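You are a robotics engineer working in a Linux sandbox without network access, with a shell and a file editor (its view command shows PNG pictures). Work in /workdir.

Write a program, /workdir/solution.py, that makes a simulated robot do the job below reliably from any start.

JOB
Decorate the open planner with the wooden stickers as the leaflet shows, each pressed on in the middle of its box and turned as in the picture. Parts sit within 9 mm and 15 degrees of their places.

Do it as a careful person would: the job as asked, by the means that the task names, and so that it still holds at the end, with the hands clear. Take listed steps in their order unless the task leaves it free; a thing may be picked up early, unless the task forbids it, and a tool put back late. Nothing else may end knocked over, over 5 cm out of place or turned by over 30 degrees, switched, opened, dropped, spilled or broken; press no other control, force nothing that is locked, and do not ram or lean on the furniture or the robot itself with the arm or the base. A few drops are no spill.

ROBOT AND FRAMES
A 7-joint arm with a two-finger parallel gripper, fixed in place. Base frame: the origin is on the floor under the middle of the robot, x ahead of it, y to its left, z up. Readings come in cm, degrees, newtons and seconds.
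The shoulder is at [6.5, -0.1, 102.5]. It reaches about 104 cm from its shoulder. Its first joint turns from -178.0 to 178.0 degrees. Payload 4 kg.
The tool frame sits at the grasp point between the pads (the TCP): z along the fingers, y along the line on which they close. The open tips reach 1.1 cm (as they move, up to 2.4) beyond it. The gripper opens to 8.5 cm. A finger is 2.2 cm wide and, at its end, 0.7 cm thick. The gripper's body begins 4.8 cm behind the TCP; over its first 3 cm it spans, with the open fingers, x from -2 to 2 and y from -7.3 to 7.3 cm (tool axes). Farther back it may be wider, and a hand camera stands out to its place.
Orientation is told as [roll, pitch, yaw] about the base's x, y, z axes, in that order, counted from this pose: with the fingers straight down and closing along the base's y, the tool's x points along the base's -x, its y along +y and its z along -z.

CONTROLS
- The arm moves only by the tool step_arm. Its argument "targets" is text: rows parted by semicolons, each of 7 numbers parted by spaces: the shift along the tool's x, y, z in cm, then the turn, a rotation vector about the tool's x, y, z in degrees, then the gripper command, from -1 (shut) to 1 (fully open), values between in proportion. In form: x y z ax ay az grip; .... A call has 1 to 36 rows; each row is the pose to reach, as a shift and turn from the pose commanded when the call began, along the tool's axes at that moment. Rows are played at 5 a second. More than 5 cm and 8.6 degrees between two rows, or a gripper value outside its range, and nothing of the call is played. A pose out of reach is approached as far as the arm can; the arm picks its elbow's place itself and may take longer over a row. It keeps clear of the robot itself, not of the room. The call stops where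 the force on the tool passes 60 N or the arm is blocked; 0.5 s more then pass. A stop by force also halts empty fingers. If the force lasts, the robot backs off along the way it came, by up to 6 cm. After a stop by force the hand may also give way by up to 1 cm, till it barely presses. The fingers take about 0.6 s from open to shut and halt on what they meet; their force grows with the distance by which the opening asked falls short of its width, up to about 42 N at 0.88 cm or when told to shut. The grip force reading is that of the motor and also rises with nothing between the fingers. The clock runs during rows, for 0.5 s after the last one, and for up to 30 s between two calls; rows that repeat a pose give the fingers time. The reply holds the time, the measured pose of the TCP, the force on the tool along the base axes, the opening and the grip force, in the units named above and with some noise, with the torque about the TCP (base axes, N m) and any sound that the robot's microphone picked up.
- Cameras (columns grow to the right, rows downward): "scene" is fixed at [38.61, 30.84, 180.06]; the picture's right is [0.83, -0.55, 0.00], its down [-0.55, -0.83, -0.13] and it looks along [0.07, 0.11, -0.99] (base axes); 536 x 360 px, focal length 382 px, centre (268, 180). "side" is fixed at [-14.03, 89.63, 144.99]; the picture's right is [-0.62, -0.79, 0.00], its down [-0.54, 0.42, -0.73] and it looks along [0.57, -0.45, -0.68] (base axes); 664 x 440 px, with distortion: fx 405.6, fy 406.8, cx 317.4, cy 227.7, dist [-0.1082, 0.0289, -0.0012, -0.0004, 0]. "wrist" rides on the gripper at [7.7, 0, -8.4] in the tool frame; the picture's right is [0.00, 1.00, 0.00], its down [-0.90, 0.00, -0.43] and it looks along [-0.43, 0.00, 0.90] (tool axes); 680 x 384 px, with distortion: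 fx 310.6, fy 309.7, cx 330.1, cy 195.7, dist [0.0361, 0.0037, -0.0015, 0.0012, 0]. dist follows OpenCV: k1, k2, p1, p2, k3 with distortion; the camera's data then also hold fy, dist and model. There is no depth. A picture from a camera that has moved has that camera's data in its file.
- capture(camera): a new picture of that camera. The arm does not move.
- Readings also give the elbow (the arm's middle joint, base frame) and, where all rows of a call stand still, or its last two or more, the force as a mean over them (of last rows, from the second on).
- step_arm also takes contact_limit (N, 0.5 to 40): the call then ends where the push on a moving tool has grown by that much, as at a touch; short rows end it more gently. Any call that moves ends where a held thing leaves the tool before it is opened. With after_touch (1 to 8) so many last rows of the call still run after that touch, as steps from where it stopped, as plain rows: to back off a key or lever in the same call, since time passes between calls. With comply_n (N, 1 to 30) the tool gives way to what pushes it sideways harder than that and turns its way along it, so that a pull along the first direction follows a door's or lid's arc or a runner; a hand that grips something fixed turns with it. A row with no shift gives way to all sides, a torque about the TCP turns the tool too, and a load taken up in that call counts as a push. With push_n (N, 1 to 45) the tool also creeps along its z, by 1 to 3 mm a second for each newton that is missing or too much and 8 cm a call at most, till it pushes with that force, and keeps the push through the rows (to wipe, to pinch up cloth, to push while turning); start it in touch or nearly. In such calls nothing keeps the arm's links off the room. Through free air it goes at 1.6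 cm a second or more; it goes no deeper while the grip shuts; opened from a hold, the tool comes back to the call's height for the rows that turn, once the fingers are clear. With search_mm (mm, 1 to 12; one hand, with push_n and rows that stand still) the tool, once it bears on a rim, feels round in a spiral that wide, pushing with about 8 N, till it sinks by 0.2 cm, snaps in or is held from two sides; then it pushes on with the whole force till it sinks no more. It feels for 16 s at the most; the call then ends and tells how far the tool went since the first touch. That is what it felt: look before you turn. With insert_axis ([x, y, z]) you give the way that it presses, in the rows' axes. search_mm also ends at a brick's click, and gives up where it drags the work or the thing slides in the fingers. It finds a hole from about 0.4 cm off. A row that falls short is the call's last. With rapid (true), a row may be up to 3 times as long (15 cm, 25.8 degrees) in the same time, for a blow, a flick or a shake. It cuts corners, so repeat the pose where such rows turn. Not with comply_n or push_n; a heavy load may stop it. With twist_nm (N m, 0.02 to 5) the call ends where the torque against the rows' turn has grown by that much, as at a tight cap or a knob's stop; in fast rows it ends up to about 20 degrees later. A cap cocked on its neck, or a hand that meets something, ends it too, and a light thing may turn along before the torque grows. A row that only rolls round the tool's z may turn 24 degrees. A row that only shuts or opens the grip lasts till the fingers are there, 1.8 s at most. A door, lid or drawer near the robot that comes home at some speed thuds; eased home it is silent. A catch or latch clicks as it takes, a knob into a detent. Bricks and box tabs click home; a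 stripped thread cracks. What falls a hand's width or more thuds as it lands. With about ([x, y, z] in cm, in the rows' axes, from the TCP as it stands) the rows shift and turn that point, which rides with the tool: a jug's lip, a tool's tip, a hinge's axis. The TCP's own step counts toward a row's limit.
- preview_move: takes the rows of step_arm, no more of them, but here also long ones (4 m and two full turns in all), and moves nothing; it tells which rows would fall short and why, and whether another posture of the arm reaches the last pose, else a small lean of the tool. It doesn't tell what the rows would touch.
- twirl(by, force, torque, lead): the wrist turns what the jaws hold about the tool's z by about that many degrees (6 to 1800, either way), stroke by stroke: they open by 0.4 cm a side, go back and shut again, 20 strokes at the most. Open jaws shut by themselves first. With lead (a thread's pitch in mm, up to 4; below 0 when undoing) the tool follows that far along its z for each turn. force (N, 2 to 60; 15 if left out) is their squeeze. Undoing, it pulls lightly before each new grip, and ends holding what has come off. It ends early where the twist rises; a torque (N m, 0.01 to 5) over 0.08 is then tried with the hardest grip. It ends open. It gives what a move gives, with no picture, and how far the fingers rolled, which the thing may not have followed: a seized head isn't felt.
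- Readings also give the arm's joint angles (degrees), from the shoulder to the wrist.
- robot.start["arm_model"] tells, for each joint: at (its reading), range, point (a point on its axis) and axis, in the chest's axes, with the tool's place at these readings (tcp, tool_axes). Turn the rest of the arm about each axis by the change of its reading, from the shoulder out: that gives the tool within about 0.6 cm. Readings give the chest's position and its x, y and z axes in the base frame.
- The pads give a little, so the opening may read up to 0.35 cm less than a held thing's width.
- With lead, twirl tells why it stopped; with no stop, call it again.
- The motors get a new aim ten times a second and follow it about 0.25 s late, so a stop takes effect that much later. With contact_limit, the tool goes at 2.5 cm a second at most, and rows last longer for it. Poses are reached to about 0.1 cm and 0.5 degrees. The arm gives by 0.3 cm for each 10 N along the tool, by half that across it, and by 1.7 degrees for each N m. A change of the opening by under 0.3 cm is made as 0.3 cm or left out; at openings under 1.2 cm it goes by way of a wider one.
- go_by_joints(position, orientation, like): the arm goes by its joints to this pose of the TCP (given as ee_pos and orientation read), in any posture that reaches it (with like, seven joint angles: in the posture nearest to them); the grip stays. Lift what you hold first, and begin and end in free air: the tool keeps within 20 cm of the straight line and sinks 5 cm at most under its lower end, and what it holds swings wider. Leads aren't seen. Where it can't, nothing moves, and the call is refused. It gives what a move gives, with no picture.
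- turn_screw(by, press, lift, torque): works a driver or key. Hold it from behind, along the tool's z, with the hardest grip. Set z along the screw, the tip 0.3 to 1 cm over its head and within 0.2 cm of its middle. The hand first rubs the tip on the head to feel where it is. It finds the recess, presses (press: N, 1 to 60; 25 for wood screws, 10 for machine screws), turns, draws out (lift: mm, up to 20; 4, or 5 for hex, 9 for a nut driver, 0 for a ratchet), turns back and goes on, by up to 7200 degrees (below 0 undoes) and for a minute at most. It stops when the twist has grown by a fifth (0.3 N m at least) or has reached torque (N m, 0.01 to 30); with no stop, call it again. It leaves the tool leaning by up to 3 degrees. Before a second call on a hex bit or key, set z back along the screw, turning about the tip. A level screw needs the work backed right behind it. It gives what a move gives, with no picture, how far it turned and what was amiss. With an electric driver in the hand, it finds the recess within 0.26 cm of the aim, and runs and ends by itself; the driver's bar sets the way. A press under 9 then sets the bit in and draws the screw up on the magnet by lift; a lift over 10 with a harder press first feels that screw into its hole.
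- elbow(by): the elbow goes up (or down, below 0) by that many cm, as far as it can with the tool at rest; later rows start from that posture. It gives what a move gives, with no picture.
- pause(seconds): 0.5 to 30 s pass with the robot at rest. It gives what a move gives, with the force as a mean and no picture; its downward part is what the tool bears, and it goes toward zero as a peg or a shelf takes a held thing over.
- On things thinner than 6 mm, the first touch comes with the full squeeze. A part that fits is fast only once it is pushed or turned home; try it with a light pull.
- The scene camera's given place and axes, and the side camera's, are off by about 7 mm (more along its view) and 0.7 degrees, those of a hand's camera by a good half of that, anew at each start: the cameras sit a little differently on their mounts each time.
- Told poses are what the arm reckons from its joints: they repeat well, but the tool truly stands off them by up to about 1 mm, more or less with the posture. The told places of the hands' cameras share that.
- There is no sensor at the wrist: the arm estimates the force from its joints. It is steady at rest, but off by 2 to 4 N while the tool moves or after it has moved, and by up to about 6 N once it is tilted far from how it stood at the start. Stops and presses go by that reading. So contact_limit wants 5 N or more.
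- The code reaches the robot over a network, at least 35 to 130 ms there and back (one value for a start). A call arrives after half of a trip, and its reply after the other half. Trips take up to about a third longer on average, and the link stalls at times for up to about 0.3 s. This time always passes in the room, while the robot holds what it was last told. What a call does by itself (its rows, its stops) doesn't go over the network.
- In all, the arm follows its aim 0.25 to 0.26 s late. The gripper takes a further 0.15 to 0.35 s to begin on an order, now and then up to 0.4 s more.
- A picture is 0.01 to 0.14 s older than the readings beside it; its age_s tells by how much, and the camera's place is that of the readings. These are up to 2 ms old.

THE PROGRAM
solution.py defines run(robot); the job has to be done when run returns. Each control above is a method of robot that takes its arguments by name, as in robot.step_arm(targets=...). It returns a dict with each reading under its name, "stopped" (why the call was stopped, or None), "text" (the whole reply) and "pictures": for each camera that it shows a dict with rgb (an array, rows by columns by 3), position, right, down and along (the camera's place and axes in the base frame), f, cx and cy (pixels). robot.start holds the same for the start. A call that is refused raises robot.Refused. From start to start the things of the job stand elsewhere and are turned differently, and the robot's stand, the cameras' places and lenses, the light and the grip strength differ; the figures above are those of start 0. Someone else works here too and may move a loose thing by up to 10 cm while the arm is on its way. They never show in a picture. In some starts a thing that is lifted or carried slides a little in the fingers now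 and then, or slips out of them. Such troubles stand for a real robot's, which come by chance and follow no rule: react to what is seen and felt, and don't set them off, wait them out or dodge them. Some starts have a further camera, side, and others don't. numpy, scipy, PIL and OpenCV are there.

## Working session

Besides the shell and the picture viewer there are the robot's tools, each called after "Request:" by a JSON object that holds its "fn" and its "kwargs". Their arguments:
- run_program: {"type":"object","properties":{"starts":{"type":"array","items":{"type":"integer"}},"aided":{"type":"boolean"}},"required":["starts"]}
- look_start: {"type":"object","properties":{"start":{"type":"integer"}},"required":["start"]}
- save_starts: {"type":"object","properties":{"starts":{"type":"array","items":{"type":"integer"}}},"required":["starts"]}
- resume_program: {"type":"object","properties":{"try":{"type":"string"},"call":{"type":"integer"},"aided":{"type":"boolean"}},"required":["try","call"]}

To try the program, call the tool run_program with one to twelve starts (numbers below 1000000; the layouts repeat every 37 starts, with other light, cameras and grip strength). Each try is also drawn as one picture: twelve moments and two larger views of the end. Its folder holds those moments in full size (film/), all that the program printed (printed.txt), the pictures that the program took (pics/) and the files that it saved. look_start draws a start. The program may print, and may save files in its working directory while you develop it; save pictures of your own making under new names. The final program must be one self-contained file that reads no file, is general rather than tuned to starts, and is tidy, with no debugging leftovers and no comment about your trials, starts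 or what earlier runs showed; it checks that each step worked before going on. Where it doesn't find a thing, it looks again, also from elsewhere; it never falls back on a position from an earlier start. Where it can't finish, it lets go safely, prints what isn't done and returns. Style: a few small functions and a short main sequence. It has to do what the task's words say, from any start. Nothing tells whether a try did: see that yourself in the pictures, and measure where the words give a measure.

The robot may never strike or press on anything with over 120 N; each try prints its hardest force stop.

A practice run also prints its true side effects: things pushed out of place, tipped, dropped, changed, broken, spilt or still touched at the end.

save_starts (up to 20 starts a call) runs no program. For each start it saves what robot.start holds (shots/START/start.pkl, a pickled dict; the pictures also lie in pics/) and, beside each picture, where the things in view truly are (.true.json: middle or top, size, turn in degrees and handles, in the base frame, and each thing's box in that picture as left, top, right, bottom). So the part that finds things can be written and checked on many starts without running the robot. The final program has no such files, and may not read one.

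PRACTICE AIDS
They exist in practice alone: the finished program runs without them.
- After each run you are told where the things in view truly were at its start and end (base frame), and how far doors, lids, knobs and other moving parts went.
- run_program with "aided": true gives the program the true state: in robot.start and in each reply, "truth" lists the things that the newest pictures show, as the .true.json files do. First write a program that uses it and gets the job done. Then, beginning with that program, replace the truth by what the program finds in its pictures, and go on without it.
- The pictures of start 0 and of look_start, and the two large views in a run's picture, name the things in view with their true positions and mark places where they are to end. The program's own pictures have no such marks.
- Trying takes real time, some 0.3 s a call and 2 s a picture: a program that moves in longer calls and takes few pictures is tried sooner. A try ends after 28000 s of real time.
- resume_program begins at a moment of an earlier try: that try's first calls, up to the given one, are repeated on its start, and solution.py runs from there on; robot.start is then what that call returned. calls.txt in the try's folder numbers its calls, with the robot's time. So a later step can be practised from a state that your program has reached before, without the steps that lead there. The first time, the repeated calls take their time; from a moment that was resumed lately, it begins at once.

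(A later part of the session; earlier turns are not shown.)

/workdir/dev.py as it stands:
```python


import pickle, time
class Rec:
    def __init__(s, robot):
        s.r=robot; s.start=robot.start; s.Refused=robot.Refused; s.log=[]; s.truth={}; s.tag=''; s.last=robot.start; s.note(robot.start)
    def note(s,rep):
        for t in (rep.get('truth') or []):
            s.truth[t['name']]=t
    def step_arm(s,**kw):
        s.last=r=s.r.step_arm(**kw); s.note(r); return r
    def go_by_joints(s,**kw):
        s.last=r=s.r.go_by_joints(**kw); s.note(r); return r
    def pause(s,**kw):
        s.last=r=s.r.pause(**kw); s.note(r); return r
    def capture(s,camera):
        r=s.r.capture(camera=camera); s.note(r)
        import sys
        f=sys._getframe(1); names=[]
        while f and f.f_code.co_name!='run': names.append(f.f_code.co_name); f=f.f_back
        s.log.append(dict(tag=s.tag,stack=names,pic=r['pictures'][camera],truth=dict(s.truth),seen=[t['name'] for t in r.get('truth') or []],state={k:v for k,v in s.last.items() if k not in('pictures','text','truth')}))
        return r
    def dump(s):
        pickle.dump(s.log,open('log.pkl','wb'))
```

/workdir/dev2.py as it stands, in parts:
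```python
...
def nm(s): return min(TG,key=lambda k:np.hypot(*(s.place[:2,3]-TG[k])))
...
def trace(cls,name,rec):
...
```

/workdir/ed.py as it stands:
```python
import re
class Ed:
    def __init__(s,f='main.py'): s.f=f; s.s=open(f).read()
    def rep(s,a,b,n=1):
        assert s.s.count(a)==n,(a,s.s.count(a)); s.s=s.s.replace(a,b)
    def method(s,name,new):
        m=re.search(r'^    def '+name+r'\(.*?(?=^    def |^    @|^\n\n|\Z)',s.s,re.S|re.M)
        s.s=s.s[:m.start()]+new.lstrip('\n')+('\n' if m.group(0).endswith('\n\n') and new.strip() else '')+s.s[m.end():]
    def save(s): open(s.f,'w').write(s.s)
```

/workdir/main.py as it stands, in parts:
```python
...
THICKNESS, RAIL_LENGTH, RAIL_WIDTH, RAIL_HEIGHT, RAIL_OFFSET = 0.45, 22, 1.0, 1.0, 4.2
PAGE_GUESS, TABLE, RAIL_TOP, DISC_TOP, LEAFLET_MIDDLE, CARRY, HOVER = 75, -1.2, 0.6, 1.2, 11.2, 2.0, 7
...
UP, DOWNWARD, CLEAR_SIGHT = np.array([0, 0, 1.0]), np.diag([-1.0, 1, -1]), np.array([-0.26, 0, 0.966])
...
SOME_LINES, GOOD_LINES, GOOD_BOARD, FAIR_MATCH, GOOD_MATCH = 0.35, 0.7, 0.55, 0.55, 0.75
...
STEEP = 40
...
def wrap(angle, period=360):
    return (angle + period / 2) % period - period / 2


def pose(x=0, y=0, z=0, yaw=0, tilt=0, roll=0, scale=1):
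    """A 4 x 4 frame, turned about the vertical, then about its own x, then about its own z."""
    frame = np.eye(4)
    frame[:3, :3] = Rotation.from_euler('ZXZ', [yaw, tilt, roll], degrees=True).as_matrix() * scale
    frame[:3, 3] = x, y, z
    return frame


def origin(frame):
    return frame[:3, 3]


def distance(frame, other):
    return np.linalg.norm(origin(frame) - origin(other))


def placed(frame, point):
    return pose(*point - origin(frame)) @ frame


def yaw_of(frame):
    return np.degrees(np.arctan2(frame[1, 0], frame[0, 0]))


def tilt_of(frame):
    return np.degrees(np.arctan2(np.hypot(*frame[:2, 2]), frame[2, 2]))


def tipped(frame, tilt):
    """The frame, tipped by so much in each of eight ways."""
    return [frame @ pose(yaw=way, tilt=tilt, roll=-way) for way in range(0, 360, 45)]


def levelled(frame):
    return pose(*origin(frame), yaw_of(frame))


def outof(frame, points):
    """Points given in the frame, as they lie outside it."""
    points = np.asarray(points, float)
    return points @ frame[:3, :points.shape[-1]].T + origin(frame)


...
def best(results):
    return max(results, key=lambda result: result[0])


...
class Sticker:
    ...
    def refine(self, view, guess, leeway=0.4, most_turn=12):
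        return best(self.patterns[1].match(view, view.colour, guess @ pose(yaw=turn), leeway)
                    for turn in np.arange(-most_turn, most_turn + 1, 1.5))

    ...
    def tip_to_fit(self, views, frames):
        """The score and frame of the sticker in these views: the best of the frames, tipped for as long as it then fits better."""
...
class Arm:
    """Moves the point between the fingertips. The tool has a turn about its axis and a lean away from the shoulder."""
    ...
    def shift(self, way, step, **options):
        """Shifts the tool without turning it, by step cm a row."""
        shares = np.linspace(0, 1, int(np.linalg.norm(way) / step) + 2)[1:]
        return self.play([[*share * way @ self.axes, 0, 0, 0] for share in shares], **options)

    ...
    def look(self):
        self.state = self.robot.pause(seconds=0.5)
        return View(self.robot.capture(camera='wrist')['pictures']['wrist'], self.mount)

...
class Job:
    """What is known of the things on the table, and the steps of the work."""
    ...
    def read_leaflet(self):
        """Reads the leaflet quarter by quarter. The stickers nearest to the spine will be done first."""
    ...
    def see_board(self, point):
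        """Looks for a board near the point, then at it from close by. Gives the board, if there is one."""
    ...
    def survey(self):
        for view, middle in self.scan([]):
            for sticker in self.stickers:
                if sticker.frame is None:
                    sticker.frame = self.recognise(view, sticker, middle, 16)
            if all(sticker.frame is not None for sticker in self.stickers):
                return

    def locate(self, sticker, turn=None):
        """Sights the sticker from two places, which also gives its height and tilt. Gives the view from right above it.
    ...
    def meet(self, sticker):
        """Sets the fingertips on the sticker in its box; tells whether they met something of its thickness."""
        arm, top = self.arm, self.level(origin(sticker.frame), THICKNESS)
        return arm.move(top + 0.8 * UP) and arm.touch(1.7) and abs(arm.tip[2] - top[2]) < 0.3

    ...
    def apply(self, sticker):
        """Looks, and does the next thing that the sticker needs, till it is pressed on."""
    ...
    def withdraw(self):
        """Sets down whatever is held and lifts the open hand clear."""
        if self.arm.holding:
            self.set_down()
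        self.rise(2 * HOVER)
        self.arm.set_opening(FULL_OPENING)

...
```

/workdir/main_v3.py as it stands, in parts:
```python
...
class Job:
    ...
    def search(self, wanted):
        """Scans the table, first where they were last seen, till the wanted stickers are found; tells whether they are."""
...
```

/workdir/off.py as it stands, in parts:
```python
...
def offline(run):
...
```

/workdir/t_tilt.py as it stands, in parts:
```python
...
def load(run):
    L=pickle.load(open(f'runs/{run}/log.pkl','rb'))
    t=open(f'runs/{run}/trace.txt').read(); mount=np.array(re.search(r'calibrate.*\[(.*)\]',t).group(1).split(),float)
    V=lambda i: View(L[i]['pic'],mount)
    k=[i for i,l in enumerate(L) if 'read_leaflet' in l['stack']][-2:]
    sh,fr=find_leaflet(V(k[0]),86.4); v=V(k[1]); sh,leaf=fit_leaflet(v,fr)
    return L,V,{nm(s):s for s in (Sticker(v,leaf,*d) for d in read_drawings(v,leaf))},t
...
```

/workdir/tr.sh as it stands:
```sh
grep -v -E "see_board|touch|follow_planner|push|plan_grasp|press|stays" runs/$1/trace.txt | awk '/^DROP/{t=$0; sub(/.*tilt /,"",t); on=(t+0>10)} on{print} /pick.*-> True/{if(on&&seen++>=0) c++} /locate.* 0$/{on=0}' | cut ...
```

```bash
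cd /workdir; bash tr.sh 047_start26
```

```text
DROP robin [27.6, 50.9, 74.8] tilt 31 on [23.7 17.8]
238 #29 locate (robin None) -> view o0.0 bel <27.5 51.0 74.99 11>t30 true [27.6, 50.9, 74.8] 11.0 31
262 #30 pick (robin <-0.1 0.1 -0.51 155> 3.29) -> True o2.74 bel <27.5 51.0 74.99 11>t30 true [28.4, 50.9, 75.6] -43.0 31
280 #31 lay (robin <-0.1 0.1 -0.51 155>) -> None o3.72 bel <34.5 39.3 75.79 167> true [33.6, 39.7, 75.4] 121.0 0
288 #33 locate (robin None) -> view o3.72 bel <33.6 39.7 75.61 120> true [33.6, 39.7, 75.4] 121.0 0
DROP amber flower [46.9, 28.0, 75.0] tilt 39 on [23.7 17.8]
399 #44 locate (amber None) -> view o0.0 bel <46.9 27.9 75.28 56>t38 true [46.9, 28.0, 75.0] 55.0 39
418 #45 pick (amber <-0.4 -0.2 -0.26 -160> 2.76) -> True o2.81 bel <46.9 27.9 75.28 56>t38 true [46.8, 28.0, 75.7] 54.0 39
DROP fir tree [27.3, 46.0, 75.1] tilt 34 on [23.7 17.8]
543 #59 locate (fir t None) -> view o0.0 bel <27.1 46.0 75.30 -114>t34 true [27.3, 46.0, 75.1] -113.0 34
560 #60 pick (fir t <-0.0 -1.0 -0.61 95> 2.31) -> True o2.39 bel <27.1 46.0 75.30 -114>t34 true [27.2, 45.9, 75.7] -115.0 35
DROP holly [0.0, 61.0, 75.5] tilt 33 on [22.  1.]
690 #74 locate (holly None) -> view o0.0 bel <-0.3 60.8 75.74 -56>t25 true [0.0, 61.0, 75.5] -171.0 33
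708 #75 pick (holly <-0.9 -0.5 -0.38 50> 2.42) -> True o2.32 bel <-0.3 60.8 75.74 -56>t25 true [0.0, 61.1, 76.0] -169.0 33
DROP holly [22.1, 47.1, 75.1] tilt 90 on [23 16]
722 #77 locate (holly None) -> None o0.0 bel <18.3 45.6 77.62 110> true [22.1, 47.1, 75.1] -151.0 90
729 #78 locate (holly 45) -> None o0.0 bel <18.3 45.6 77.62 110> true [22.1, 47.1, 75.1] -151.0 90
736 #79 locate (holly 135) -> None o0.0 bel <18.3 45.6 77.62 110> true [22.1, 47.1, 75.1] -151.0 90
754 #81 locate (holly -45) -> None o0.0 bel <18.3 45.6 77.62 110> true [22.1, 47.1, 75.1] -151.0 90
761 #82 locate (holly -135) -> None o0.0 bel <18.3 45.6 77.62 110> true [22.1, 47.1, 75.1] -151.0 90
892 #109 locate (orang None) -> view o8.51 bel <8.6 65.8 76.30 -47> true [8.6, 65.7, 76.0] -47.0 0
DROP orange flower [26.5, 50.1, 74.2] tilt 180 on [22.  1.]
971 #117 locate (mint  None) -> view o0.0 bel <8.7 54.6 76.33 -49> true [8.7, 54.6, 76.0] -50.0 0
DROP lilac flower [54.8, 1.0, 74.7] tilt 22 on [23 16]
1161 #136 locate (lilac None) -> view o0.0 bel <54.7 0.9 74.88 136>t18 true [54.8, 1.0, 74.7] 137.0 22
1178 #137 pick (lilac <-0.1 0.4 -0.00 95> 2.63) -> True o2.74 bel <54.7 0.9 74.88 136>t18 true [54.7, 0.9, 75.2] 137.0 22
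DROP llama [25.4, 41.1, 74.9] tilt 24 on [23.7 17.8]
1309 #151 locate (llama None) -> view o0.0 bel <25.3 41.2 75.09 -84>t25 true [25.4, 41.1, 74.9] -84.0 24
1330 #152 pick (llama <-0.1 -0.5 -0.19 85> 2.60) -> True o2.28 bel <25.3 41.2 75.09 -84>t25 true [25.8, 41.3, 75.6] -102.0 27
DROP star [50.2, 34.3, 75.0] tilt 33 on [23.7 17.8]
1462 #166 locate (star None) -> view o0.0 bel <50.3 34.3 75.18 -161>t33 true [50.2, 34.3, 75.0] -161.0 33
1479 #167 pick (star <-0.5 0.1 -0.29 -35> 2.72) -> True o2.81 bel <50.3 34.3 75.18 -161>t33 true [50.2, 34.3, 75.6] -160.0 34
DROP star [47.5, 26.1, 74.2] tilt 180 on [22.  1.]
1495 #170 locate (wrap  None) -> view o0.0 bel <51.1 11.0 76.30 -52> true [51.1, 11.0, 76.0] -53.0 0
DROP wrap presents [65.4, 8.5, 74.7] tilt 18 on [22.  1.]
1534 #174 locate (wrap  None) -> view o0.0 bel <65.4 8.5 74.98 161>t17 true [65.4, 8.5, 74.7] 161.0 18
1554 #175 pick (wrap  <-0.9 0.4 -0.05 -25> 3.04) -> True o3.08 bel <65.4 8.5 74.98 161>t17 true [65.4, 8.5, 75.3] 161.0 18
DROP wrap presents [56.1, 16.4, 75.8] tilt 30 on [22.  1.]
1565 #177 locate (wrap  None) -> None o0.0 bel <57.2 18.4 76.87 -92> true [56.1, 16.4, 75.8] -81.0 30
1568 #178 locate (wrap  45) -> None o0.0 bel <57.2 18.4 76.87 -92> true [56.1, 16.4, 75.8] -81.0 30
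1584 #180 locate (wrap  135) -> view o0.0 bel <56.0 16.3 75.93 -104>t40 true [56.1, 16.4, 75.8] -81.0 30
1599 #181 pick (wrap  <0.9 -0.4 -0.91 -25> 2.41) -> False o3.61 bel <56.0 16.3 75.93 -104>t40 true [56.1, 16.4, 75.8] -81.0 30
1608 #183 locate (wrap  None) -> view o3.61 bel <55.8 16.1 75.28 -82>t27 true [56.1, 16.4, 75.8] -81.0 30
1624 #184 pick (wrap  <0.3 -0.4 -0.02 -50> 3.08) -> True o3.08 bel <55.8 16.1 75.28 -82>t27 true [55.9, 16.3, 76.1] -82.0 29
1642 #185 lay (wrap  <0.3 -0.4 -0.02 -50>) -> None o4.1 bel <30.4 44.3 75.32 166> true [30.7, 43.9, 75.4] 162.0 0
1650 #187 locate (wrap  None) -> view o4.1 bel <30.6 43.9 75.70 160> true [30.7, 43.9, 75.4] 162.0 0
DROP leaf [61.1, 1.8, 74.2] tilt 180 on [22.  1.]
1794 #202 seek_planner () -> view o8.51
1794 #202 inspect () -> None o8.51robi:True<0.0 0.0 0.45 -1> ambe:True<0.0 0.0 0.45 2> fir :True<0.0 -0.0 0.45 -0> oran:False<22.7 -1.6 1.64 149> mint:True<-0.0 0.0 
1805 #204 seek_planner () -> view o8.51
1805 #204 inspect () -> None o8.51robi:True<0.0 0.0 0.45 -1> ambe:True<0.0 0.0 0.45 2> fir :True<-0.0 -0.0 0.45 0> oran:False<22.7 -1.6 1.64 150> mint:True<-0.0 0.0 
1815 #206 seek_planner () -> view o8.51
1815 #206 inspect () -> None o8.51robi:True<0.0 0.0 0.45 -2> ambe:True<0.0 0.0 0.45 1> fir :True<-0.0 -0.0 0.45 -0> oran:False<22.7 -1.6 1.64 149> mint:True<-0.0 0.0
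```

```bash
cd /workdir && cat > t_loc.py <<'EOF'
from off import *
import re
class Rep:
    Refused=RuntimeError
    def __init__(s,L,lay): s.L=L; s.i=0; s.start=pickle.load(open(f'shots/{lay}/start.pkl','rb'))
    def any(s,**k): return s.L[s.i]['state']
    step_arm=go_by_joints=pause=any
    def capture(s,camera): s.i+=1; return dict(pictures=dict(wrist=s.L[s.i-1]['pic']))
def logged(run):
    L=pickle.load(open(f'runs/{run}/log.pkl','rb')); t=open(f'runs/{run}/trace.txt').read()
    m=re.search(r'calibrate.*<(.*)>\[(.*)\]',t); r=Rep(L,int(run.split('start')[1])%37); job=Job(r); job.arm.move=lambda *a,**k:True
    job.planner=pose(*map(float,m.group(1).split())); job.arm.mount=np.array(m.group(2).split(),float)
    r.i=next(i for i,l in enumerate(L) if 'read_leaflet' in l['stack']); job.read_leaflet()
    return job,r,L,t,{nm(s):s for s in job.stickers}
if __name__=='__main__':
  rng=np.random.default_rng(0)
  for run in sys.argv[2:]:
    job,r,L,t,S=logged(run); flat=[]; t0=time.time(); n=0
    for i,name,turn in re.findall(r'#(\d+) locate \((.....?) ?(\S+)\) -> view',t):
        i=int(i); k=next(k for k in S if k.startswith(name.strip())); s=S[k]; T=L[i-1]['truth'][f'wooden {k} sticker']
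        if (T['tilt']>10)!=(sys.argv[1]=='tilt'): continue
        s.frame=pose(*T['centre']+rng.normal(0,0.5,3),T['yaw']+rng.normal(0,10)); r.i=i-2; n+=1
        if not job.locate(s,None if turn=='None' else float(turn)): print(i,k,T['tilt'],'None'); continue
        e=outof(s.frame,[0,0,-0.22])-T['centre']; res=(np.hypot(*e[:2]),e[2],tilt_of(s.frame),wrap(yaw_of(s.frame)-T['yaw']))
        if T['tilt']>10 or res[2]>0 or res[0]>0.3 or abs(res[1])>0.25: print(i,k,'true t',T['tilt'],'xy %.2f z %.2f tilt %.0f yaw %.0f'%res,flush=True)
    print(run,n,'%.1fs each'%((time.time()-t0)/n))
EOF
(timeout 570 python t_loc.py flat 047_start26 > v/flat.txt &) ; timeout 570 python t_loc.py tilt 045_start5 047_start26; sleep 60; cat v/flat.txt
```

```text
25 robin true t 23 xy 0.06 z 0.05 tilt 20 yaw -0
31 robin true t 28 xy 0.16 z 0.07 tilt 29 yaw 0
48 amber flower true t 29 xy 0.05 z 0.06 tilt 25 yaw 0
120 fir tree true t 29 xy 0.15 z 0.10 tilt 34 yaw 2
142 orange flower true t 30 xy 0.07 z 0.05 tilt 30 yaw 1
161 mint flower true t 35 xy 0.09 z 0.06 tilt 25 yaw -3
174 lilac flower true t 32 xy 0.06 z -0.03 tilt 34 yaw -2
210 llama true t 24 xy 0.11 z -0.03 tilt 17 yaw -2
227 star true t 33 xy 0.12 z 0.03 tilt 35 yaw -0
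246 leaf true t 38 xy 0.17 z 0.03 tilt 39 yaw -2
291 wrap presents true t 16 xy 0.10 z 0.13 tilt 0 yaw -1
294 wrap presents true t 16 xy 0.10 z 0.17 tilt 17 yaw -2Traceback (most recent call last):
  File "/workdir/t_loc.py", line 23, in <module>
    if not job.locate(s,None if turn=='None' else float(turn)): print(i,k,T['tilt'],'None'); continue
                                                  ~~~~~^^^^^^
ValueError: could not convert string to float: 'y'
```

```bash
cd /workdir && sed -i 's/locate \\((.....?) ?(\\S+)\\) -> view/locate \\((.{4,5}) (None|-?\\d+)\\) -> view/' t_loc.py && grep -n findall t_loc.py; (timeout 500 python t_loc.py flat 047_start26 045_start5 > v/flat.txt 2>&1 &) ; timeout 500 python t_loc.py tilt 047_start26; sleep 240; cat v/flat.txt
```

```text
19:    for i,name,turn in re.findall(r'#(\d+) locate \((.{4,5}) (None|-?\d+)\) -> view',t):
29 robin true t 31 xy 0.05 z 0.01 tilt 30 yaw -0
44 amber flower true t 39 xy 0.03 z 0.11 tilt 38 yaw -1
59 fir tree true t 34 xy 0.05 z 0.01 tilt 34 yaw -1
74 holly true t 33 xy 0.32 z 0.04 tilt 25 yaw 113
136 lilac flower true t 22 xy 0.02 z -0.00 tilt 27 yaw 1
151 llama true t 24 xy 0.06 z -0.03 tilt 25 yaw 0
166 star true t 33 xy 0.03 z 0.01 tilt 33 yaw 0
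174 wrap presents true t 18 xy 0.02 z 0.01 tilt 17 yaw -2
180 wrap presents true t 30 xy 0.17 z 0.00 tilt 40 yaw -22
183 wrap presents true t 30 xy 0.35 z -0.67 tilt 27 yaw -1
047_start26 10 16.1s each
047_start26 29 11.8s each
```

```bash
cd /workdir && pkill -f t_loc.py; cat v/flat.txt; python - <<'EOF'
from ed import Ed
e=Ed()
e.rep('''            match = better
        return match
''','''            match = better
        return match

    def triangulate(self, views, frames):
        """The sticker's frames in two views, moved to the height at which their lines of sight meet."""
        for _ in range(2):
            ends = [[view.on_level(origin(frame), height) for view, frame in zip(views, frames)] for height in (0, 1)]
            gap, next_gap = (first - second for first, second in ends)
            height = gap @ (gap - next_gap) / np.sum((gap - next_gap) ** 2)
            frames = [self.refine(view, placed(frame, view.on_level(origin(frame), height)))[1] for view, frame in zip(views, frames)]
        return frames
''')
e.rep('''    def flatten(self, image, frame, size, res):''','''    def on_level(self, point, height):
        """Where the line of sight through the point has this height."""
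        return self.eye + (point - self.eye) * (height - self.eye[2]) / (point[2] - self.eye[2])

    def flatten(self, image, frame, size, res):''')
e.rep('''            spot = view.eye + (origin(frame) - view.eye) * (guesses[1][2, 3] - view.eye[2]) / (frame[2, 3] - view.eye[2])
            score, frame = sticker.refine(view, placed(frame, spot))
''','''            score, frame = sticker.refine(view, placed(frame, view.on_level(origin(frame), guesses[1][2, 3])))
''')
a=e.s.index("        frames = frames[1:]\n"); b=e.s.index("        sticker.frame = frame if tilt_of")
e.s=e.s[:a]+'''        frames = sticker.triangulate(views, frames[1:])
        trials = frames[:1], frames[1:], tipped(levelled(frames[1]), STEEP)
        frame = best(sticker.tip_to_fit(views, trial) for trial in trials)[1]
        other, frame = sticker.triangulate(views, [frame, frame])
        if distance(other, frame) > 0.35 or not TABLE - 0.3 < frame[2, 3] - self.planner[2, 3] < CARRY + 0.5:
            return None
'''+e.s[b:]
e.save()
EOF
sed -n '/def locate/,/def obstacles/p' main.py; timeout 550 python t_loc.py tilt 047_start26 045_start5
```

```text
047_start26 29 11.8s each
    def locate(self, sticker, turn=None):
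        """Sights the sticker from two places, which also gives its height and tilt. Gives the view from right above it.
        With a turn of the hand, it looks from that side, for a sticker that may lean steeply."""
        arm, views, frames = self.arm, [], [sticker.frame]
        for aside in (7, 0):
            above = self.level(origin(frames[-1]), HOVER)
            across = arm.attitude(above, arm.turn_for(arm.frame) if turn is None else turn, 0)[:, 1]
            self.rise(CARRY)
            arm.move(above - np.copysign(aside, across @ (above - arm.shoulder)) * across, turn)
            views.append(arm.look())
            frames.append(self.recognise(views[-1], sticker, frames[-1], 4, steep=turn is not None))
            if frames[-1] is None:
                return None
        frames = sticker.triangulate(views, frames[1:])
        trials = frames[:1], frames[1:], tipped(levelled(frames[1]), STEEP)
        frame = best(sticker.tip_to_fit(views, trial) for trial in trials)[1]
        other, frame = sticker.triangulate(views, [frame, frame])
        if distance(other, frame) > 0.35 or not TABLE - 0.3 < frame[2, 3] - self.planner[2, 3] < CARRY + 0.5:
            return None
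        sticker.frame = frame if tilt_of(frame) > LEANING else levelled(frame)
        return views[1]

    def seek(self, sticker):
        """Locates the sticker where it was last seen, or else wherever a scan shows it. Gives the view from above it."""
        last = sticker.frame
        for turn in (None, 45, 135, -45, -135):
            if last is not None and (view := self.locate(sticker, turn)):
                return view
        for view, middle in self.scan([] if last is None else [self.level(origin(last), 0)]):
            sticker.frame = self.recognise(view, sticker, middle if last is None else placed(last, origin(middle)), 16)
            if sticker.frame is not None and (view := self.locate(sticker)):
                return view
        sticker.frame = None

    def obstacles(self, sticker):
29 robin true t 31 xy 0.09 z -0.08 tilt 30 yaw -0
44 amber flower true t 39 xy 0.04 z 0.06 tilt 38 yaw -1
59 fir tree true t 34 xy 0.07 z 0.11 tilt 34 yaw -2
74 holly true t 33 xy 0.32 z 0.06 tilt 25 yaw 115
136 lilac flower true t 22 xy 0.03 z -0.02 tilt 27 yaw 1
151 llama true t 24 xy 0.08 z 0.02 tilt 25 yaw 0
166 star true t 33 xy 0.03 z -0.01 tilt 33 yaw 0
174 wrap presents true t 18 xy 0.01 z 0.05 tilt 17 yaw -2
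180 wrap presents true t 30 xy 0.18 z -0.01 tilt 40 yaw -21
183 wrap presents true t 30 xy 0.07 z 0.00 tilt 27 yaw 0
047_start26 10 11.7s each
25 robin true t 23 xy 0.06 z 0.02 tilt 20 yaw -1
31 robin true t 28 xy 0.15 z 0.11 tilt 29 yaw 1
48 amber flower true t 29 xy 0.05 z 0.04 tilt 25 yaw -1
120 fir tree true t 29 xy 0.16 z 0.10 tilt 34 yaw 1
142 orange flower true t 30 xy 0.07 z 0.05 tilt 30 yaw 1
161 mint flower true t 35 xy 0.09 z 0.07 tilt 25 yaw -4
174 lilac flower true t 32 xy 0.05 z -0.03 tilt 34 yaw -2
210 llama true t 24 xy 0.10 z -0.06 tilt 17 yaw -2
227 star true t 33 xy 0.12 z 0.04 tilt 35 yaw -1
246 leaf true t 38 xy 0.17 z 0.03 tilt 39 yaw -1
291 wrap presents true t 16 xy 0.10 z 0.15 tilt 0 yaw 1
294 wrap presents true t 16 xy 0.09 z 0.13 tilt 17 yaw -2
340 holly true t 43 xy 0.15 z 0.02 tilt 40 yaw 0
045_start5 13 10.6s each
```

```bash
cd /workdir && python - <<'EOF'
from ed import Ed
e=Ed()
e.rep('''        frame = best(sticker.tip_to_fit(views, trial) for trial in trials)[1]
        other, frame = sticker.triangulate(views, [frame, frame])
        if distance(other, frame) > 0.35 or not''','''        score, frame = best(sticker.tip_to_fit(views, trial) for trial in trials)
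        frame = sticker.triangulate(views, [frame, frame])[1]
        if score < GOOD_MATCH or not''')
e.rep('''        """Locates the sticker where it was last seen, or else wherever a scan shows it. Gives the view from above it."""''',
'''        """Locates the sticker where it was last seen, if need be from other sides, or else wherever a scan shows it.
        Gives the view from above it."""''')
e.save()
EOF
sed -n 268,284p runs/043_start2022/calls.txt | tr '\n' ';'; python - <<'EOF'
from off import *
job,r,V,S=offline('043_start2022'); job.survey()
pickle.dump((job.planner,job.arm.mount,job.leaflet,job.stickers,job.boards,job.arm.shoulder,job.arm.camera,r.start['joint angles']),open('v/j2022.pkl','wb'))
import base64,zlib
blob=base64.b64encode(zlib.compress(open('v/j2022.pkl','rb').read())).decode()
open('x_res.py','w').write('''
import base64,zlib,types,sys
BLOB=%r
def real_run(rec):
    m=types.ModuleType('main'); m.__dict__.update(Sticker=Sticker,Pattern=Pattern,Board=Board); sys.modules['main']=m
    job=Job.__new__(Job); arm=job.arm=Arm.__new__(Arm)
    job.planner,arm.mount,job.leaflet,job.stickers,job.boards,arm.shoulder,arm.camera,ja=pickle.loads(zlib.decompress(base64.b64decode(BLOB)))
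    arm.robot,arm.state,arm.opening=rec,dict(rec.start),0; rec.start={**rec.start,'joint angles':ja}
    S={nm(s):s for s in job.stickers}; s=S['orange flower']
    for k in ('robin','amber flower','holly','fir tree'): S[k].pressed=True; S[k].frame=job.planner@S[k].place@pose(z=THICKNESS)
    s.frame=pose(*arm.tip,yaw_of(job.planner)); print('tip',arm.tip,arm.state['opening'])
    arm.shift(CARRY*UP,0.8); job.see_board(origin(job.boards[1].frame))
    job.apply(s); print(s.pressed); job.withdraw(); arm.look()
    raise SystemExit
'''%blob)
EOF
cat main.py dev.py dev2.py x_res.py > solution.py; python -c "import solution"
```

```text
268 571.3 s capture;269 575.5 s step_arm;270 577.7 s go_by_joints;271 578.8 s pause;272 578.8 s capture;273 580.8 s go_by_joints;274 581.9 s pause;275 581.9 s capture;276 582.9 s go_by_joints;277 583.9 s pause;278 584.0 s capture;279 587.3 s step_arm;280 591.1 s go_by_joints;281 592.1 s pause;282 592.2 s capture;283 595.8 s go_by_joints;284 596.9 s pause;
```

```bash
cd /workdir && sed -n 244,262p runs/043_start2022/calls.txt
```

```text
244 524.2 s capture
245 529.9 s step_arm
246 531.0 s pause
247 531.0 s capture
248 538.2 s step_arm
249 541.5 s step_arm
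250 542.6 s pause
251 542.7 s capture
252 543.5 s step_arm
253 547.0 s step_arm
254 548.6 s step_arm
255 549.8 s step_arm
256 554.4 s step_arm
257 555.0 s step_arm
258 556.1 s step_arm
259 557.4 s step_arm
260 558.5 s pause
261 558.6 s capture
262 561.4 s step_arm
```

Request:
{"fn": "resume_program", "kwargs": {"try": "043_start2022", "call": 256, "aided": true}}

```text
start 2022: the program ran to its end; ended at 702 s after 78 calls; force stops 0; side effects: none; picture: runs/048_start2022/film.png
truly, at the start (base frame, cm): open planner middle [35.1, 57.0, 75.2], turned -144.0 degrees; wooden robin sticker middle [1.8, 75.8, 76.0], turned -46.0 degrees; wooden mint flower sticker middle [6.3, 69.7, 76.0], turned -62.0 degrees; wooden fir tree sticker middle [11.1, 63.9, 76.0], turned -49.0 degrees; wooden orange flower sticker middle [8.6, 80.8, 76.0], turned -58.0 degrees; wooden holly sticker middle [12.9, 74.6, 76.0], turned -43.0 degrees; wooden llama sticker middle [17.7, 68.9, 76.0], turned -56.0 degrees; wooden leaf sticker middle [46.2, 29.9, 76.0], turned -38.0 degrees; wooden wrap presents sticker middle [51.5, 24.6, 76.0], turned -54.0 degrees; wooden lilac flower sticker middle [56.8, 19.3, 76.0], turned -41.0 degrees; wooden star sticker middle [52.2, 35.9, 76.0], turned -50.0 degrees; wooden amber flower sticker middle [57.4, 30.6, 76.0], turned -35.0 degrees; short sticker board middle [54.4, 27.6, 74.9], turned -45.0 degrees
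truly, at the end (base frame, cm): open planner middle [35.1, 57.1, 75.2], turned -144.0 degrees; wooden robin sticker middle [32.9, 53.6, 75.4], turned -144.0 degrees; wooden mint flower sticker middle [2.3, 60.9, 76.0], turned -61.0 degrees; wooden fir tree sticker middle [28.2, 59.8, 75.4], turned -144.0 degrees; wooden orange flower sticker middle [35.0, 64.0, 75.4], turned -144.0 degrees; wooden holly sticker middle [35.1, 50.6, 75.4], turned -145.0 degrees; wooden llama sticker middle [13.7, 60.1, 76.0], turned -55.0 degrees; wooden leaf sticker middle [46.2, 29.9, 76.0], turned -38.0 degrees; wooden wrap presents sticker middle [51.5, 24.6, 76.0], turned -54.0 degrees; wooden lilac flower sticker middle [56.9, 19.3, 76.0], turned -41.0 degrees; wooden star sticker middle [52.2, 36.0, 76.0], turned -50.0 degrees; wooden amber flower sticker middle [40.8, 55.9, 75.4], turned -144.0 degrees; sticker leaflet middle [58.7, 72.8, 87.3], turned -38.0 degrees; long sticker board middle [5.7, 63.4, 74.9], turned -52.0 degrees; short sticker board middle [54.4, 27.6, 74.9], turned -45.0 degrees
tip [31.41308331 66.14332427 76.91007098] 2.15
True
ambe 0.0/0 lila 45.9/103 mint 35.7/83 llam 26.2/89 oran 0.0/0 holl 0.1/-1 star 23.9/94 robi 0.0/0 wrap 38.6/90 fir  0.1/0 leaf 35.1/106  {'pick': [0.96, 0.97], 'lay': [0.61, 0.88], 'stays': [0.96], 'inspect': []}
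702.2 1 slips {'pick': 2, 'press': 1, 'sweep': 0, 'see_b': 1, 'seek_': 0, 'slide': 0, 'play': 1, 'move': 0} 0 0
```

```bash
cd /workdir && cp main.py solution.py && cp main.py main_v7.py && grep -v -E "touch|push|follow_planner" runs/048_start2022/trace.txt | cut -c1-170; wc -l solution.py; diff main_v6.py main.py | grep -c '^[<>]'; awk 'length>130{print FILENAME":"NR": "length}' main.py; grep -n -i -E "truth|pickle|open\(|debug|start [0-9]" solution.py
```

```text
555 #0 play () -> False o0.0stopped in row 1: the held thing left the tool; the commanded pose is now the measured one
570 #2 see_board ([9.7, 72.3, 74.8]) -> B<5.8 63.4 74.83 -52> o8.47
573 #3 locate (orang None) -> None o8.47 bel <31.4 66.1 76.91 -144> true [31.5, 66.1, 75.0] -144.0 44
588 #5 locate (orang 45) -> view o8.47 bel <31.5 66.2 75.18 -144>t40 true [31.5, 66.1, 75.0] -144.0 44
588 #5 plan_grasp (orang) -> (<0.0 -1.0 -0.05 90> 2.45) o8.47
607 #6 pick (orang <0.0 -1.0 -0.05 90> 2.45) -> True o2.48 bel <31.5 66.2 75.18 -144>t40 true [31.5, 66.1, 75.7] -143.0 44
620 #7 lay (orang <0.0 -1.0 -0.05 90>) -> None o1.0 bel <35.0 63.9 75.73 -144> true [36.0, 62.8, 75.4] -140.0 0
629 #9 locate (orang None) -> view o1.0 bel <36.1 62.8 75.67 -141> true [36.0, 62.8, 75.4] -140.0 0
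629 #9 plan_grasp (orang) -> (<0.0 -0.0 0.00 0> 2.55) o1.0
650 #10 pick (orang <0.0 -0.0 0.00 0> 2.55) -> True o2.55 bel <36.1 62.8 75.67 -141> true [36.0, 62.7, 75.9] -140.0 0
661 #11 lay (orang <0.0 -0.0 0.00 0>) -> None o3.55 bel <35.0 64.0 75.27 -144> true [35.0, 64.0, 75.4] -144.0 0
671 #13 locate (orang None) -> view o3.55 bel <35.0 64.0 75.65 -144> true [35.0, 64.0, 75.4] -144.0 0
696 #13 press (orang) -> True o0.0 bel <35.0 64.0 75.65 -144> true [35.0, 64.0, 75.4] -144.0 0
698 #14 stays (orang) -> True o0.0 bel <35.0 64.0 75.68 -144> true [35.0, 64.0, 75.4] -144.0 0
990 solution.py
125
main.py:224: 132
main.py:370: 135
main.py:383: 131
main.py:398: 134
main.py:456: 134
main.py:628: 136
main.py:661: 132
main.py:686: 131
main.py:743: 136
main.py:770: 137
```

```bash
cd /workdir && diff main_v6.py main.py
```

```text
28,29c28,29
< PLANNER, BOARD, DISC, THICKNESS = np.array([25.1, 19]), np.array([23, 16]), np.array([2.4, 0.4]), 0.45
< RAIL_LENGTH, RAIL_WIDTH, RAIL_HEIGHT, RAIL_OFFSET = 22, 1.0, 1.0, 4.2
---
> PLANNER, PAGES, BOARD, DISC = map(np.array, ([25.1, 19], [23.7, 17.8], [23, 16], [2.4, 0.4]))
> THICKNESS, RAIL_LENGTH, RAIL_WIDTH, RAIL_HEIGHT, RAIL_OFFSET = 0.45, 22, 1.0, 1.0, 4.2
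47a48,50
> # About how steeply a sticker leans that has fallen across an edge.
> STEEP = 40
> 
86a90,98
> def tipped(frame, tilt):
>     """The frame, tipped by so much in each of eight ways."""
>     return [frame @ pose(yaw=way, tilt=tilt, roll=-way) for way in range(0, 360, 45)]
> 
> 
> def levelled(frame):
>     return pose(*origin(frame), yaw_of(frame))
> 
> 
180a193,196
>     def on_level(self, point, height):
>         """Where the line of sight through the point has this height."""
>         return self.eye + (point - self.eye) * (height - self.eye[2]) / (point[2] - self.eye[2])
> 
342c358,360
<         """Frames of the hand in the sticker's, each with the width there and a cost that is low for a square, central hold."""
---
>         """Frames of the hand in the sticker's levelled one, each with the width there and a cost that is low for a square,
>         level and central hold."""
>         outline = into(levelled(self.frame), outof(self.frame, self.outline))
344,345c362,364
<             x, y = into(pose(yaw=angle), self.outline)[:, :2].T
<             width, near, far = np.ptp(y), x[y < y.min() + 0.07], x[y > y.max() - 0.07]
---
>             x, y, z = into(pose(yaw=angle), outline).T
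>             sides = y < y.min() + 0.07, y > y.max() - 0.07
>             (near, far), heights, width = [x[side] for side in sides], [z[side].mean() for side in sides], np.ptp(y)
348,350c367,370
<             skew = max(near.min() - far.max(), far.min() - near.max(), -0.4) / width
<             for middle in np.clip([0, -0.5, 0.5], max(held) - 0.6, min(held) + 0.6):
<                 yield pose(yaw=angle) @ pose(middle, (y.min() + y.max()) / 2), width, 3 * skew + 0.2 * width + 0.5 * abs(middle)
---
>             cost = 3 * max(near.min() - far.max(), far.min() - near.max(), -0.4) / width + 0.2 * width + 2 * np.ptp(heights)
>             for leeway, dearer in ((0.6, 0), (1.05, 1.5)):
>                 for middle in np.clip(np.array([0, -1, 1]) * (leeway - 0.1), max(held) - leeway, min(held) + leeway):
>                     yield pose(yaw=angle) @ pose(middle, (y.min() + y.max()) / 2, min(heights)), width, cost + dearer + abs(middle) / 2
362,363c382,383
<     def tip_to_fit(self, views, frame):
<         """The score and frame of the sticker in these views, tipped step by step for as long as it then fits better."""
---
>     def tip_to_fit(self, views, frames):
>         """The score and frame of the sticker in these views: the best of the frames, tipped for as long as it then fits better."""
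367,369c387,389
<         match = fit(frame)
<         while (tipped := best(fit(match[1] @ pose(yaw=way, tilt=9, roll=-way)) for way in range(0, 360, 45)))[0] > match[0] + 0.008:
<             match = tipped
---
>         match = best(map(fit, frames))
>         while (better := best(map(fit, tipped(match[1], 9))))[0] > match[0] + 0.008:
>             match = better
371a392,400
>     def triangulate(self, views, frames):
>         """The sticker's frames in two views, moved to the height at which their lines of sight meet."""
>         for _ in range(2):
>             ends = [[view.on_level(origin(frame), height) for view, frame in zip(views, frames)] for height in (0, 1)]
>             gap, next_gap = (first - second for first, second in ends)
>             height = gap @ (gap - next_gap) / np.sum((gap - next_gap) ** 2)
>             frames = [self.refine(view, placed(frame, view.on_level(origin(frame), height)))[1] for view, frame in zip(views, frames)]
>         return frames
> 
615,618c644,650
<     def recognise(self, view, sticker, guess, leeway):
<         """Where the view shows this sticker, unless that spot looks more like another one, or is on the hand or the leaflet."""
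<         score, frame = best(sticker.find(view, pose(*self.level(origin(guess), height + THICKNESS), yaw_of(guess)), leeway)
<                             for height in (RAIL_TOP, TABLE / 2))
---
>     def recognise(self, view, sticker, guess, leeway, steep=False):
>         """Where the view shows this sticker, unless that spot looks more like another one, or is on the hand or the leaflet.
>         If steep, it may lean against something."""
>         guesses = [pose(*self.level(origin(guess), height + THICKNESS), yaw_of(guess)) for height in (RAIL_TOP, TABLE / 2)]
>         score, frame = best(sticker.find(view, guess, leeway) for guess in guesses + tipped(guesses[1], STEEP) * steep)
>         if steep:
>             score, frame = sticker.refine(view, placed(frame, view.on_level(origin(frame), guesses[1][2, 3])))
620c652
<             score, frame = sticker.tip_to_fit([view], frame)
---
>             score, frame = sticker.tip_to_fit([view], [frame])
668,669c700,702
<     def locate(self, sticker):
<         """Sights the sticker from two places, which also gives its height. Gives the view from right above it."""
---
>     def locate(self, sticker, turn=None):
>         """Sights the sticker from two places, which also gives its height and tilt. Gives the view from right above it.
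>         With a turn of the hand, it looks from that side, for a sticker that may lean steeply."""
673c706
<             across = arm.attitude(above, arm.turn_for(arm.frame), 0)[:, 1]
---
>             across = arm.attitude(above, arm.turn_for(arm.frame) if turn is None else turn, 0)[:, 1]
675c708
<             arm.move(above - np.copysign(aside, across @ (above - arm.shoulder)) * across)
---
>             arm.move(above - np.copysign(aside, across @ (above - arm.shoulder)) * across, turn)
677c710
<             frames.append(self.recognise(views[-1], sticker, frames[-1], 4))
---
>             frames.append(self.recognise(views[-1], sticker, frames[-1], 4, steep=turn is not None))
680,687c713,717
<         frames = frames[1:]
<         for _ in range(2):
<             eyes = [view.eye for view in views]
<             rays = [(origin(frame) - eye) / (frame[2, 3] - eye[2]) for frame, eye in zip(frames, eyes)]
<             feet = [eye - ray * eye[2] for eye, ray in zip(eyes, rays)]
<             height = (feet[1] - feet[0]) @ (rays[0] - rays[1]) / np.sum((rays[0] - rays[1]) ** 2)
<             frames = [sticker.refine(view, placed(frame, foot + ray * height))[1] for view, frame, foot, ray in zip(views, frames, feet, rays)]
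<         if distance(*frames) > 0.35 or not TABLE - 0.3 < height - self.planner[2, 3] < CARRY + 0.5:
---
>         frames = sticker.triangulate(views, frames[1:])
>         trials = frames[:1], frames[1:], tipped(levelled(frames[1]), STEEP)
>         score, frame = best(sticker.tip_to_fit(views, trial) for trial in trials)
>         frame = sticker.triangulate(views, [frame, frame])[1]
>         if score < GOOD_MATCH or not TABLE - 0.3 < frame[2, 3] - self.planner[2, 3] < CARRY + 0.5:
689,690c719
<         frame = best(sticker.tip_to_fit(views, frame) for frame in frames)[1]
<         sticker.frame = frame if tilt_of(frame) > LEANING else pose(*origin(frame), yaw_of(frame))
---
>         sticker.frame = frame if tilt_of(frame) > LEANING else levelled(frame)
694c723,724
<         """Locates the sticker where it was last seen, or else wherever a scan shows it. Gives the view from above it."""
---
>         """Locates the sticker where it was last seen, if need be from other sides, or else wherever a scan shows it.
>         Gives the view from above it."""
696,697c726,728
<         if last is not None and (view := self.locate(sticker)):
<             return view
---
>         for turn in (None, 45, 135, -45, -135):
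>             if last is not None and (view := self.locate(sticker, turn)):
>                 return view
706c737
<         points = [edge(self.planner, PLANNER)] + [edge(self.planner @ pose(*disc.mean(0), DISC_TOP), DISC) for disc in DISCS]
---
>         points = [edge(self.planner, PAGES)] + [edge(self.planner @ pose(*disc.mean(0), DISC_TOP), DISC) for disc in DISCS]
718c749
<         choices, obstacles = [], self.obstacles(sticker)
---
>         choices, obstacles, here = [], self.obstacles(sticker), levelled(sticker.frame)
722c753
<             for frame in (sticker.frame, self.planner @ sticker.place @ pose(z=THICKNESS)):
---
>             for frame in (here, self.planner @ sticker.place @ pose(z=THICKNESS)):
727c758
<                     pad = outof(sticker.frame @ grasp, [[end * FINGER_WIDTH / 2, side * (width + 1.2) / 2] for end in (-1, 1)])
---
>                     pad = outof(here @ grasp, [[end * FINGER_WIDTH / 2, side * (width + 1.2) / 2] for end in (-1, 1)])
730c761
<             if crowding(obstacles, sticker.frame @ grasp, footprint(width + 1.2)) < MARGIN / 2:
---
>             if crowding(obstacles, here @ grasp, footprint(width + 1.2)) < MARGIN / 2:
736c767
<         arm, hand = self.arm, sticker.frame @ grasp
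---
>         arm, hand = self.arm, levelled(sticker.frame) @ grasp
741c772,774
<         if not (arm.move(floor + 0.8 * UP, arm.turn_for(hand)) and arm.touch(1.8) and -0.55 < arm.tip[2] - floor[2] < 0.32):
---
>         if arm.move(floor + 0.8 * UP, arm.turn_for(hand)):
>             arm.touch(0.9 if tilt_of(sticker.frame) > LEANING else 1.8)
>         if not -0.55 < arm.tip[2] - floor[2] < 0.32:
759c792
<         clearance = 0.55 + 2 * np.sin(np.radians(arm.least_lean(origin(hand))))
---
>         clearance = 0.55 + 2 * np.sin(np.radians(arm.least_lean(origin(hand)) + tilt_of(sticker.frame)))
779c812
<             if self.carry(sticker, (sticker.frame if astray else self.planner @ sticker.place) @ grasp):
---
>             if self.carry(sticker, (levelled(sticker.frame) if astray else self.planner @ sticker.place) @ grasp):
906c939
<             elif tilt_of(sticker.frame) > LEANING or misses == 2 or (plan := self.plan_grasp(sticker)) is None:
---
>             elif misses == 2 or (plan := self.plan_grasp(sticker)) is None:
```

```bash
cd /workdir && cmp main.py solution.py && cmp main.py main_v7.py && wc -l main.py && awk 'length>130{print NR": "$0}' main.py && ls runs | tail -8
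```

```text
990 main.py
224:         spread = sums(np.sum(flat ** 2, 2)) - sum(sums(channel, light) ** 2 for channel in cv2.split(flat) for light in self.lights)
370:                     yield pose(yaw=angle) @ pose(middle, (y.min() + y.max()) / 2, min(heights)), width, cost + dearer + abs(middle) / 2
383:         """The score and frame of the sticker in these views: the best of the frames, tipped for as long as it then fits better."""
398:             frames = [self.refine(view, placed(frame, view.on_level(origin(frame), height)))[1] for view, frame in zip(views, frames)]
456:         return Rotation.from_euler('ZYZ', np.transpose([self.bearing(point), -lean, turn - 180]), degrees=True).as_matrix() @ DOWNWARD
628:         return [(np.hypot(*place[:2, 3] - aim), Sticker(view, frame, place, *drawing)) for place, *drawing in read_drawings(view, frame)
661:         return [sticker for sticker in self.stickers if sticker.frame is not None and self.board_at(origin(sticker.frame)) is board]
686:         rest = self.around(origin(self.planner), ((-4, -29), (-4, 29), (0, 0), (-14, -42), (-14, 42), (8, -24), (8, 24), (-15, 0)))
743:                 points.append(outof((self.planner @ other.place if other.pressed else on_rail) @ pose(z=THICKNESS), other.outline[::4]))
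770:         if not arm.move(self.level(floor, CARRY + 0.5), arm.turn_for(hand)) or sticker.refine(arm.look(), sticker.frame)[0] < FAIR_MATCH:
043_start2022
043_start2029
043_start2031
044_start5
045_start5
046_start26
047_start26
048_start2022
```

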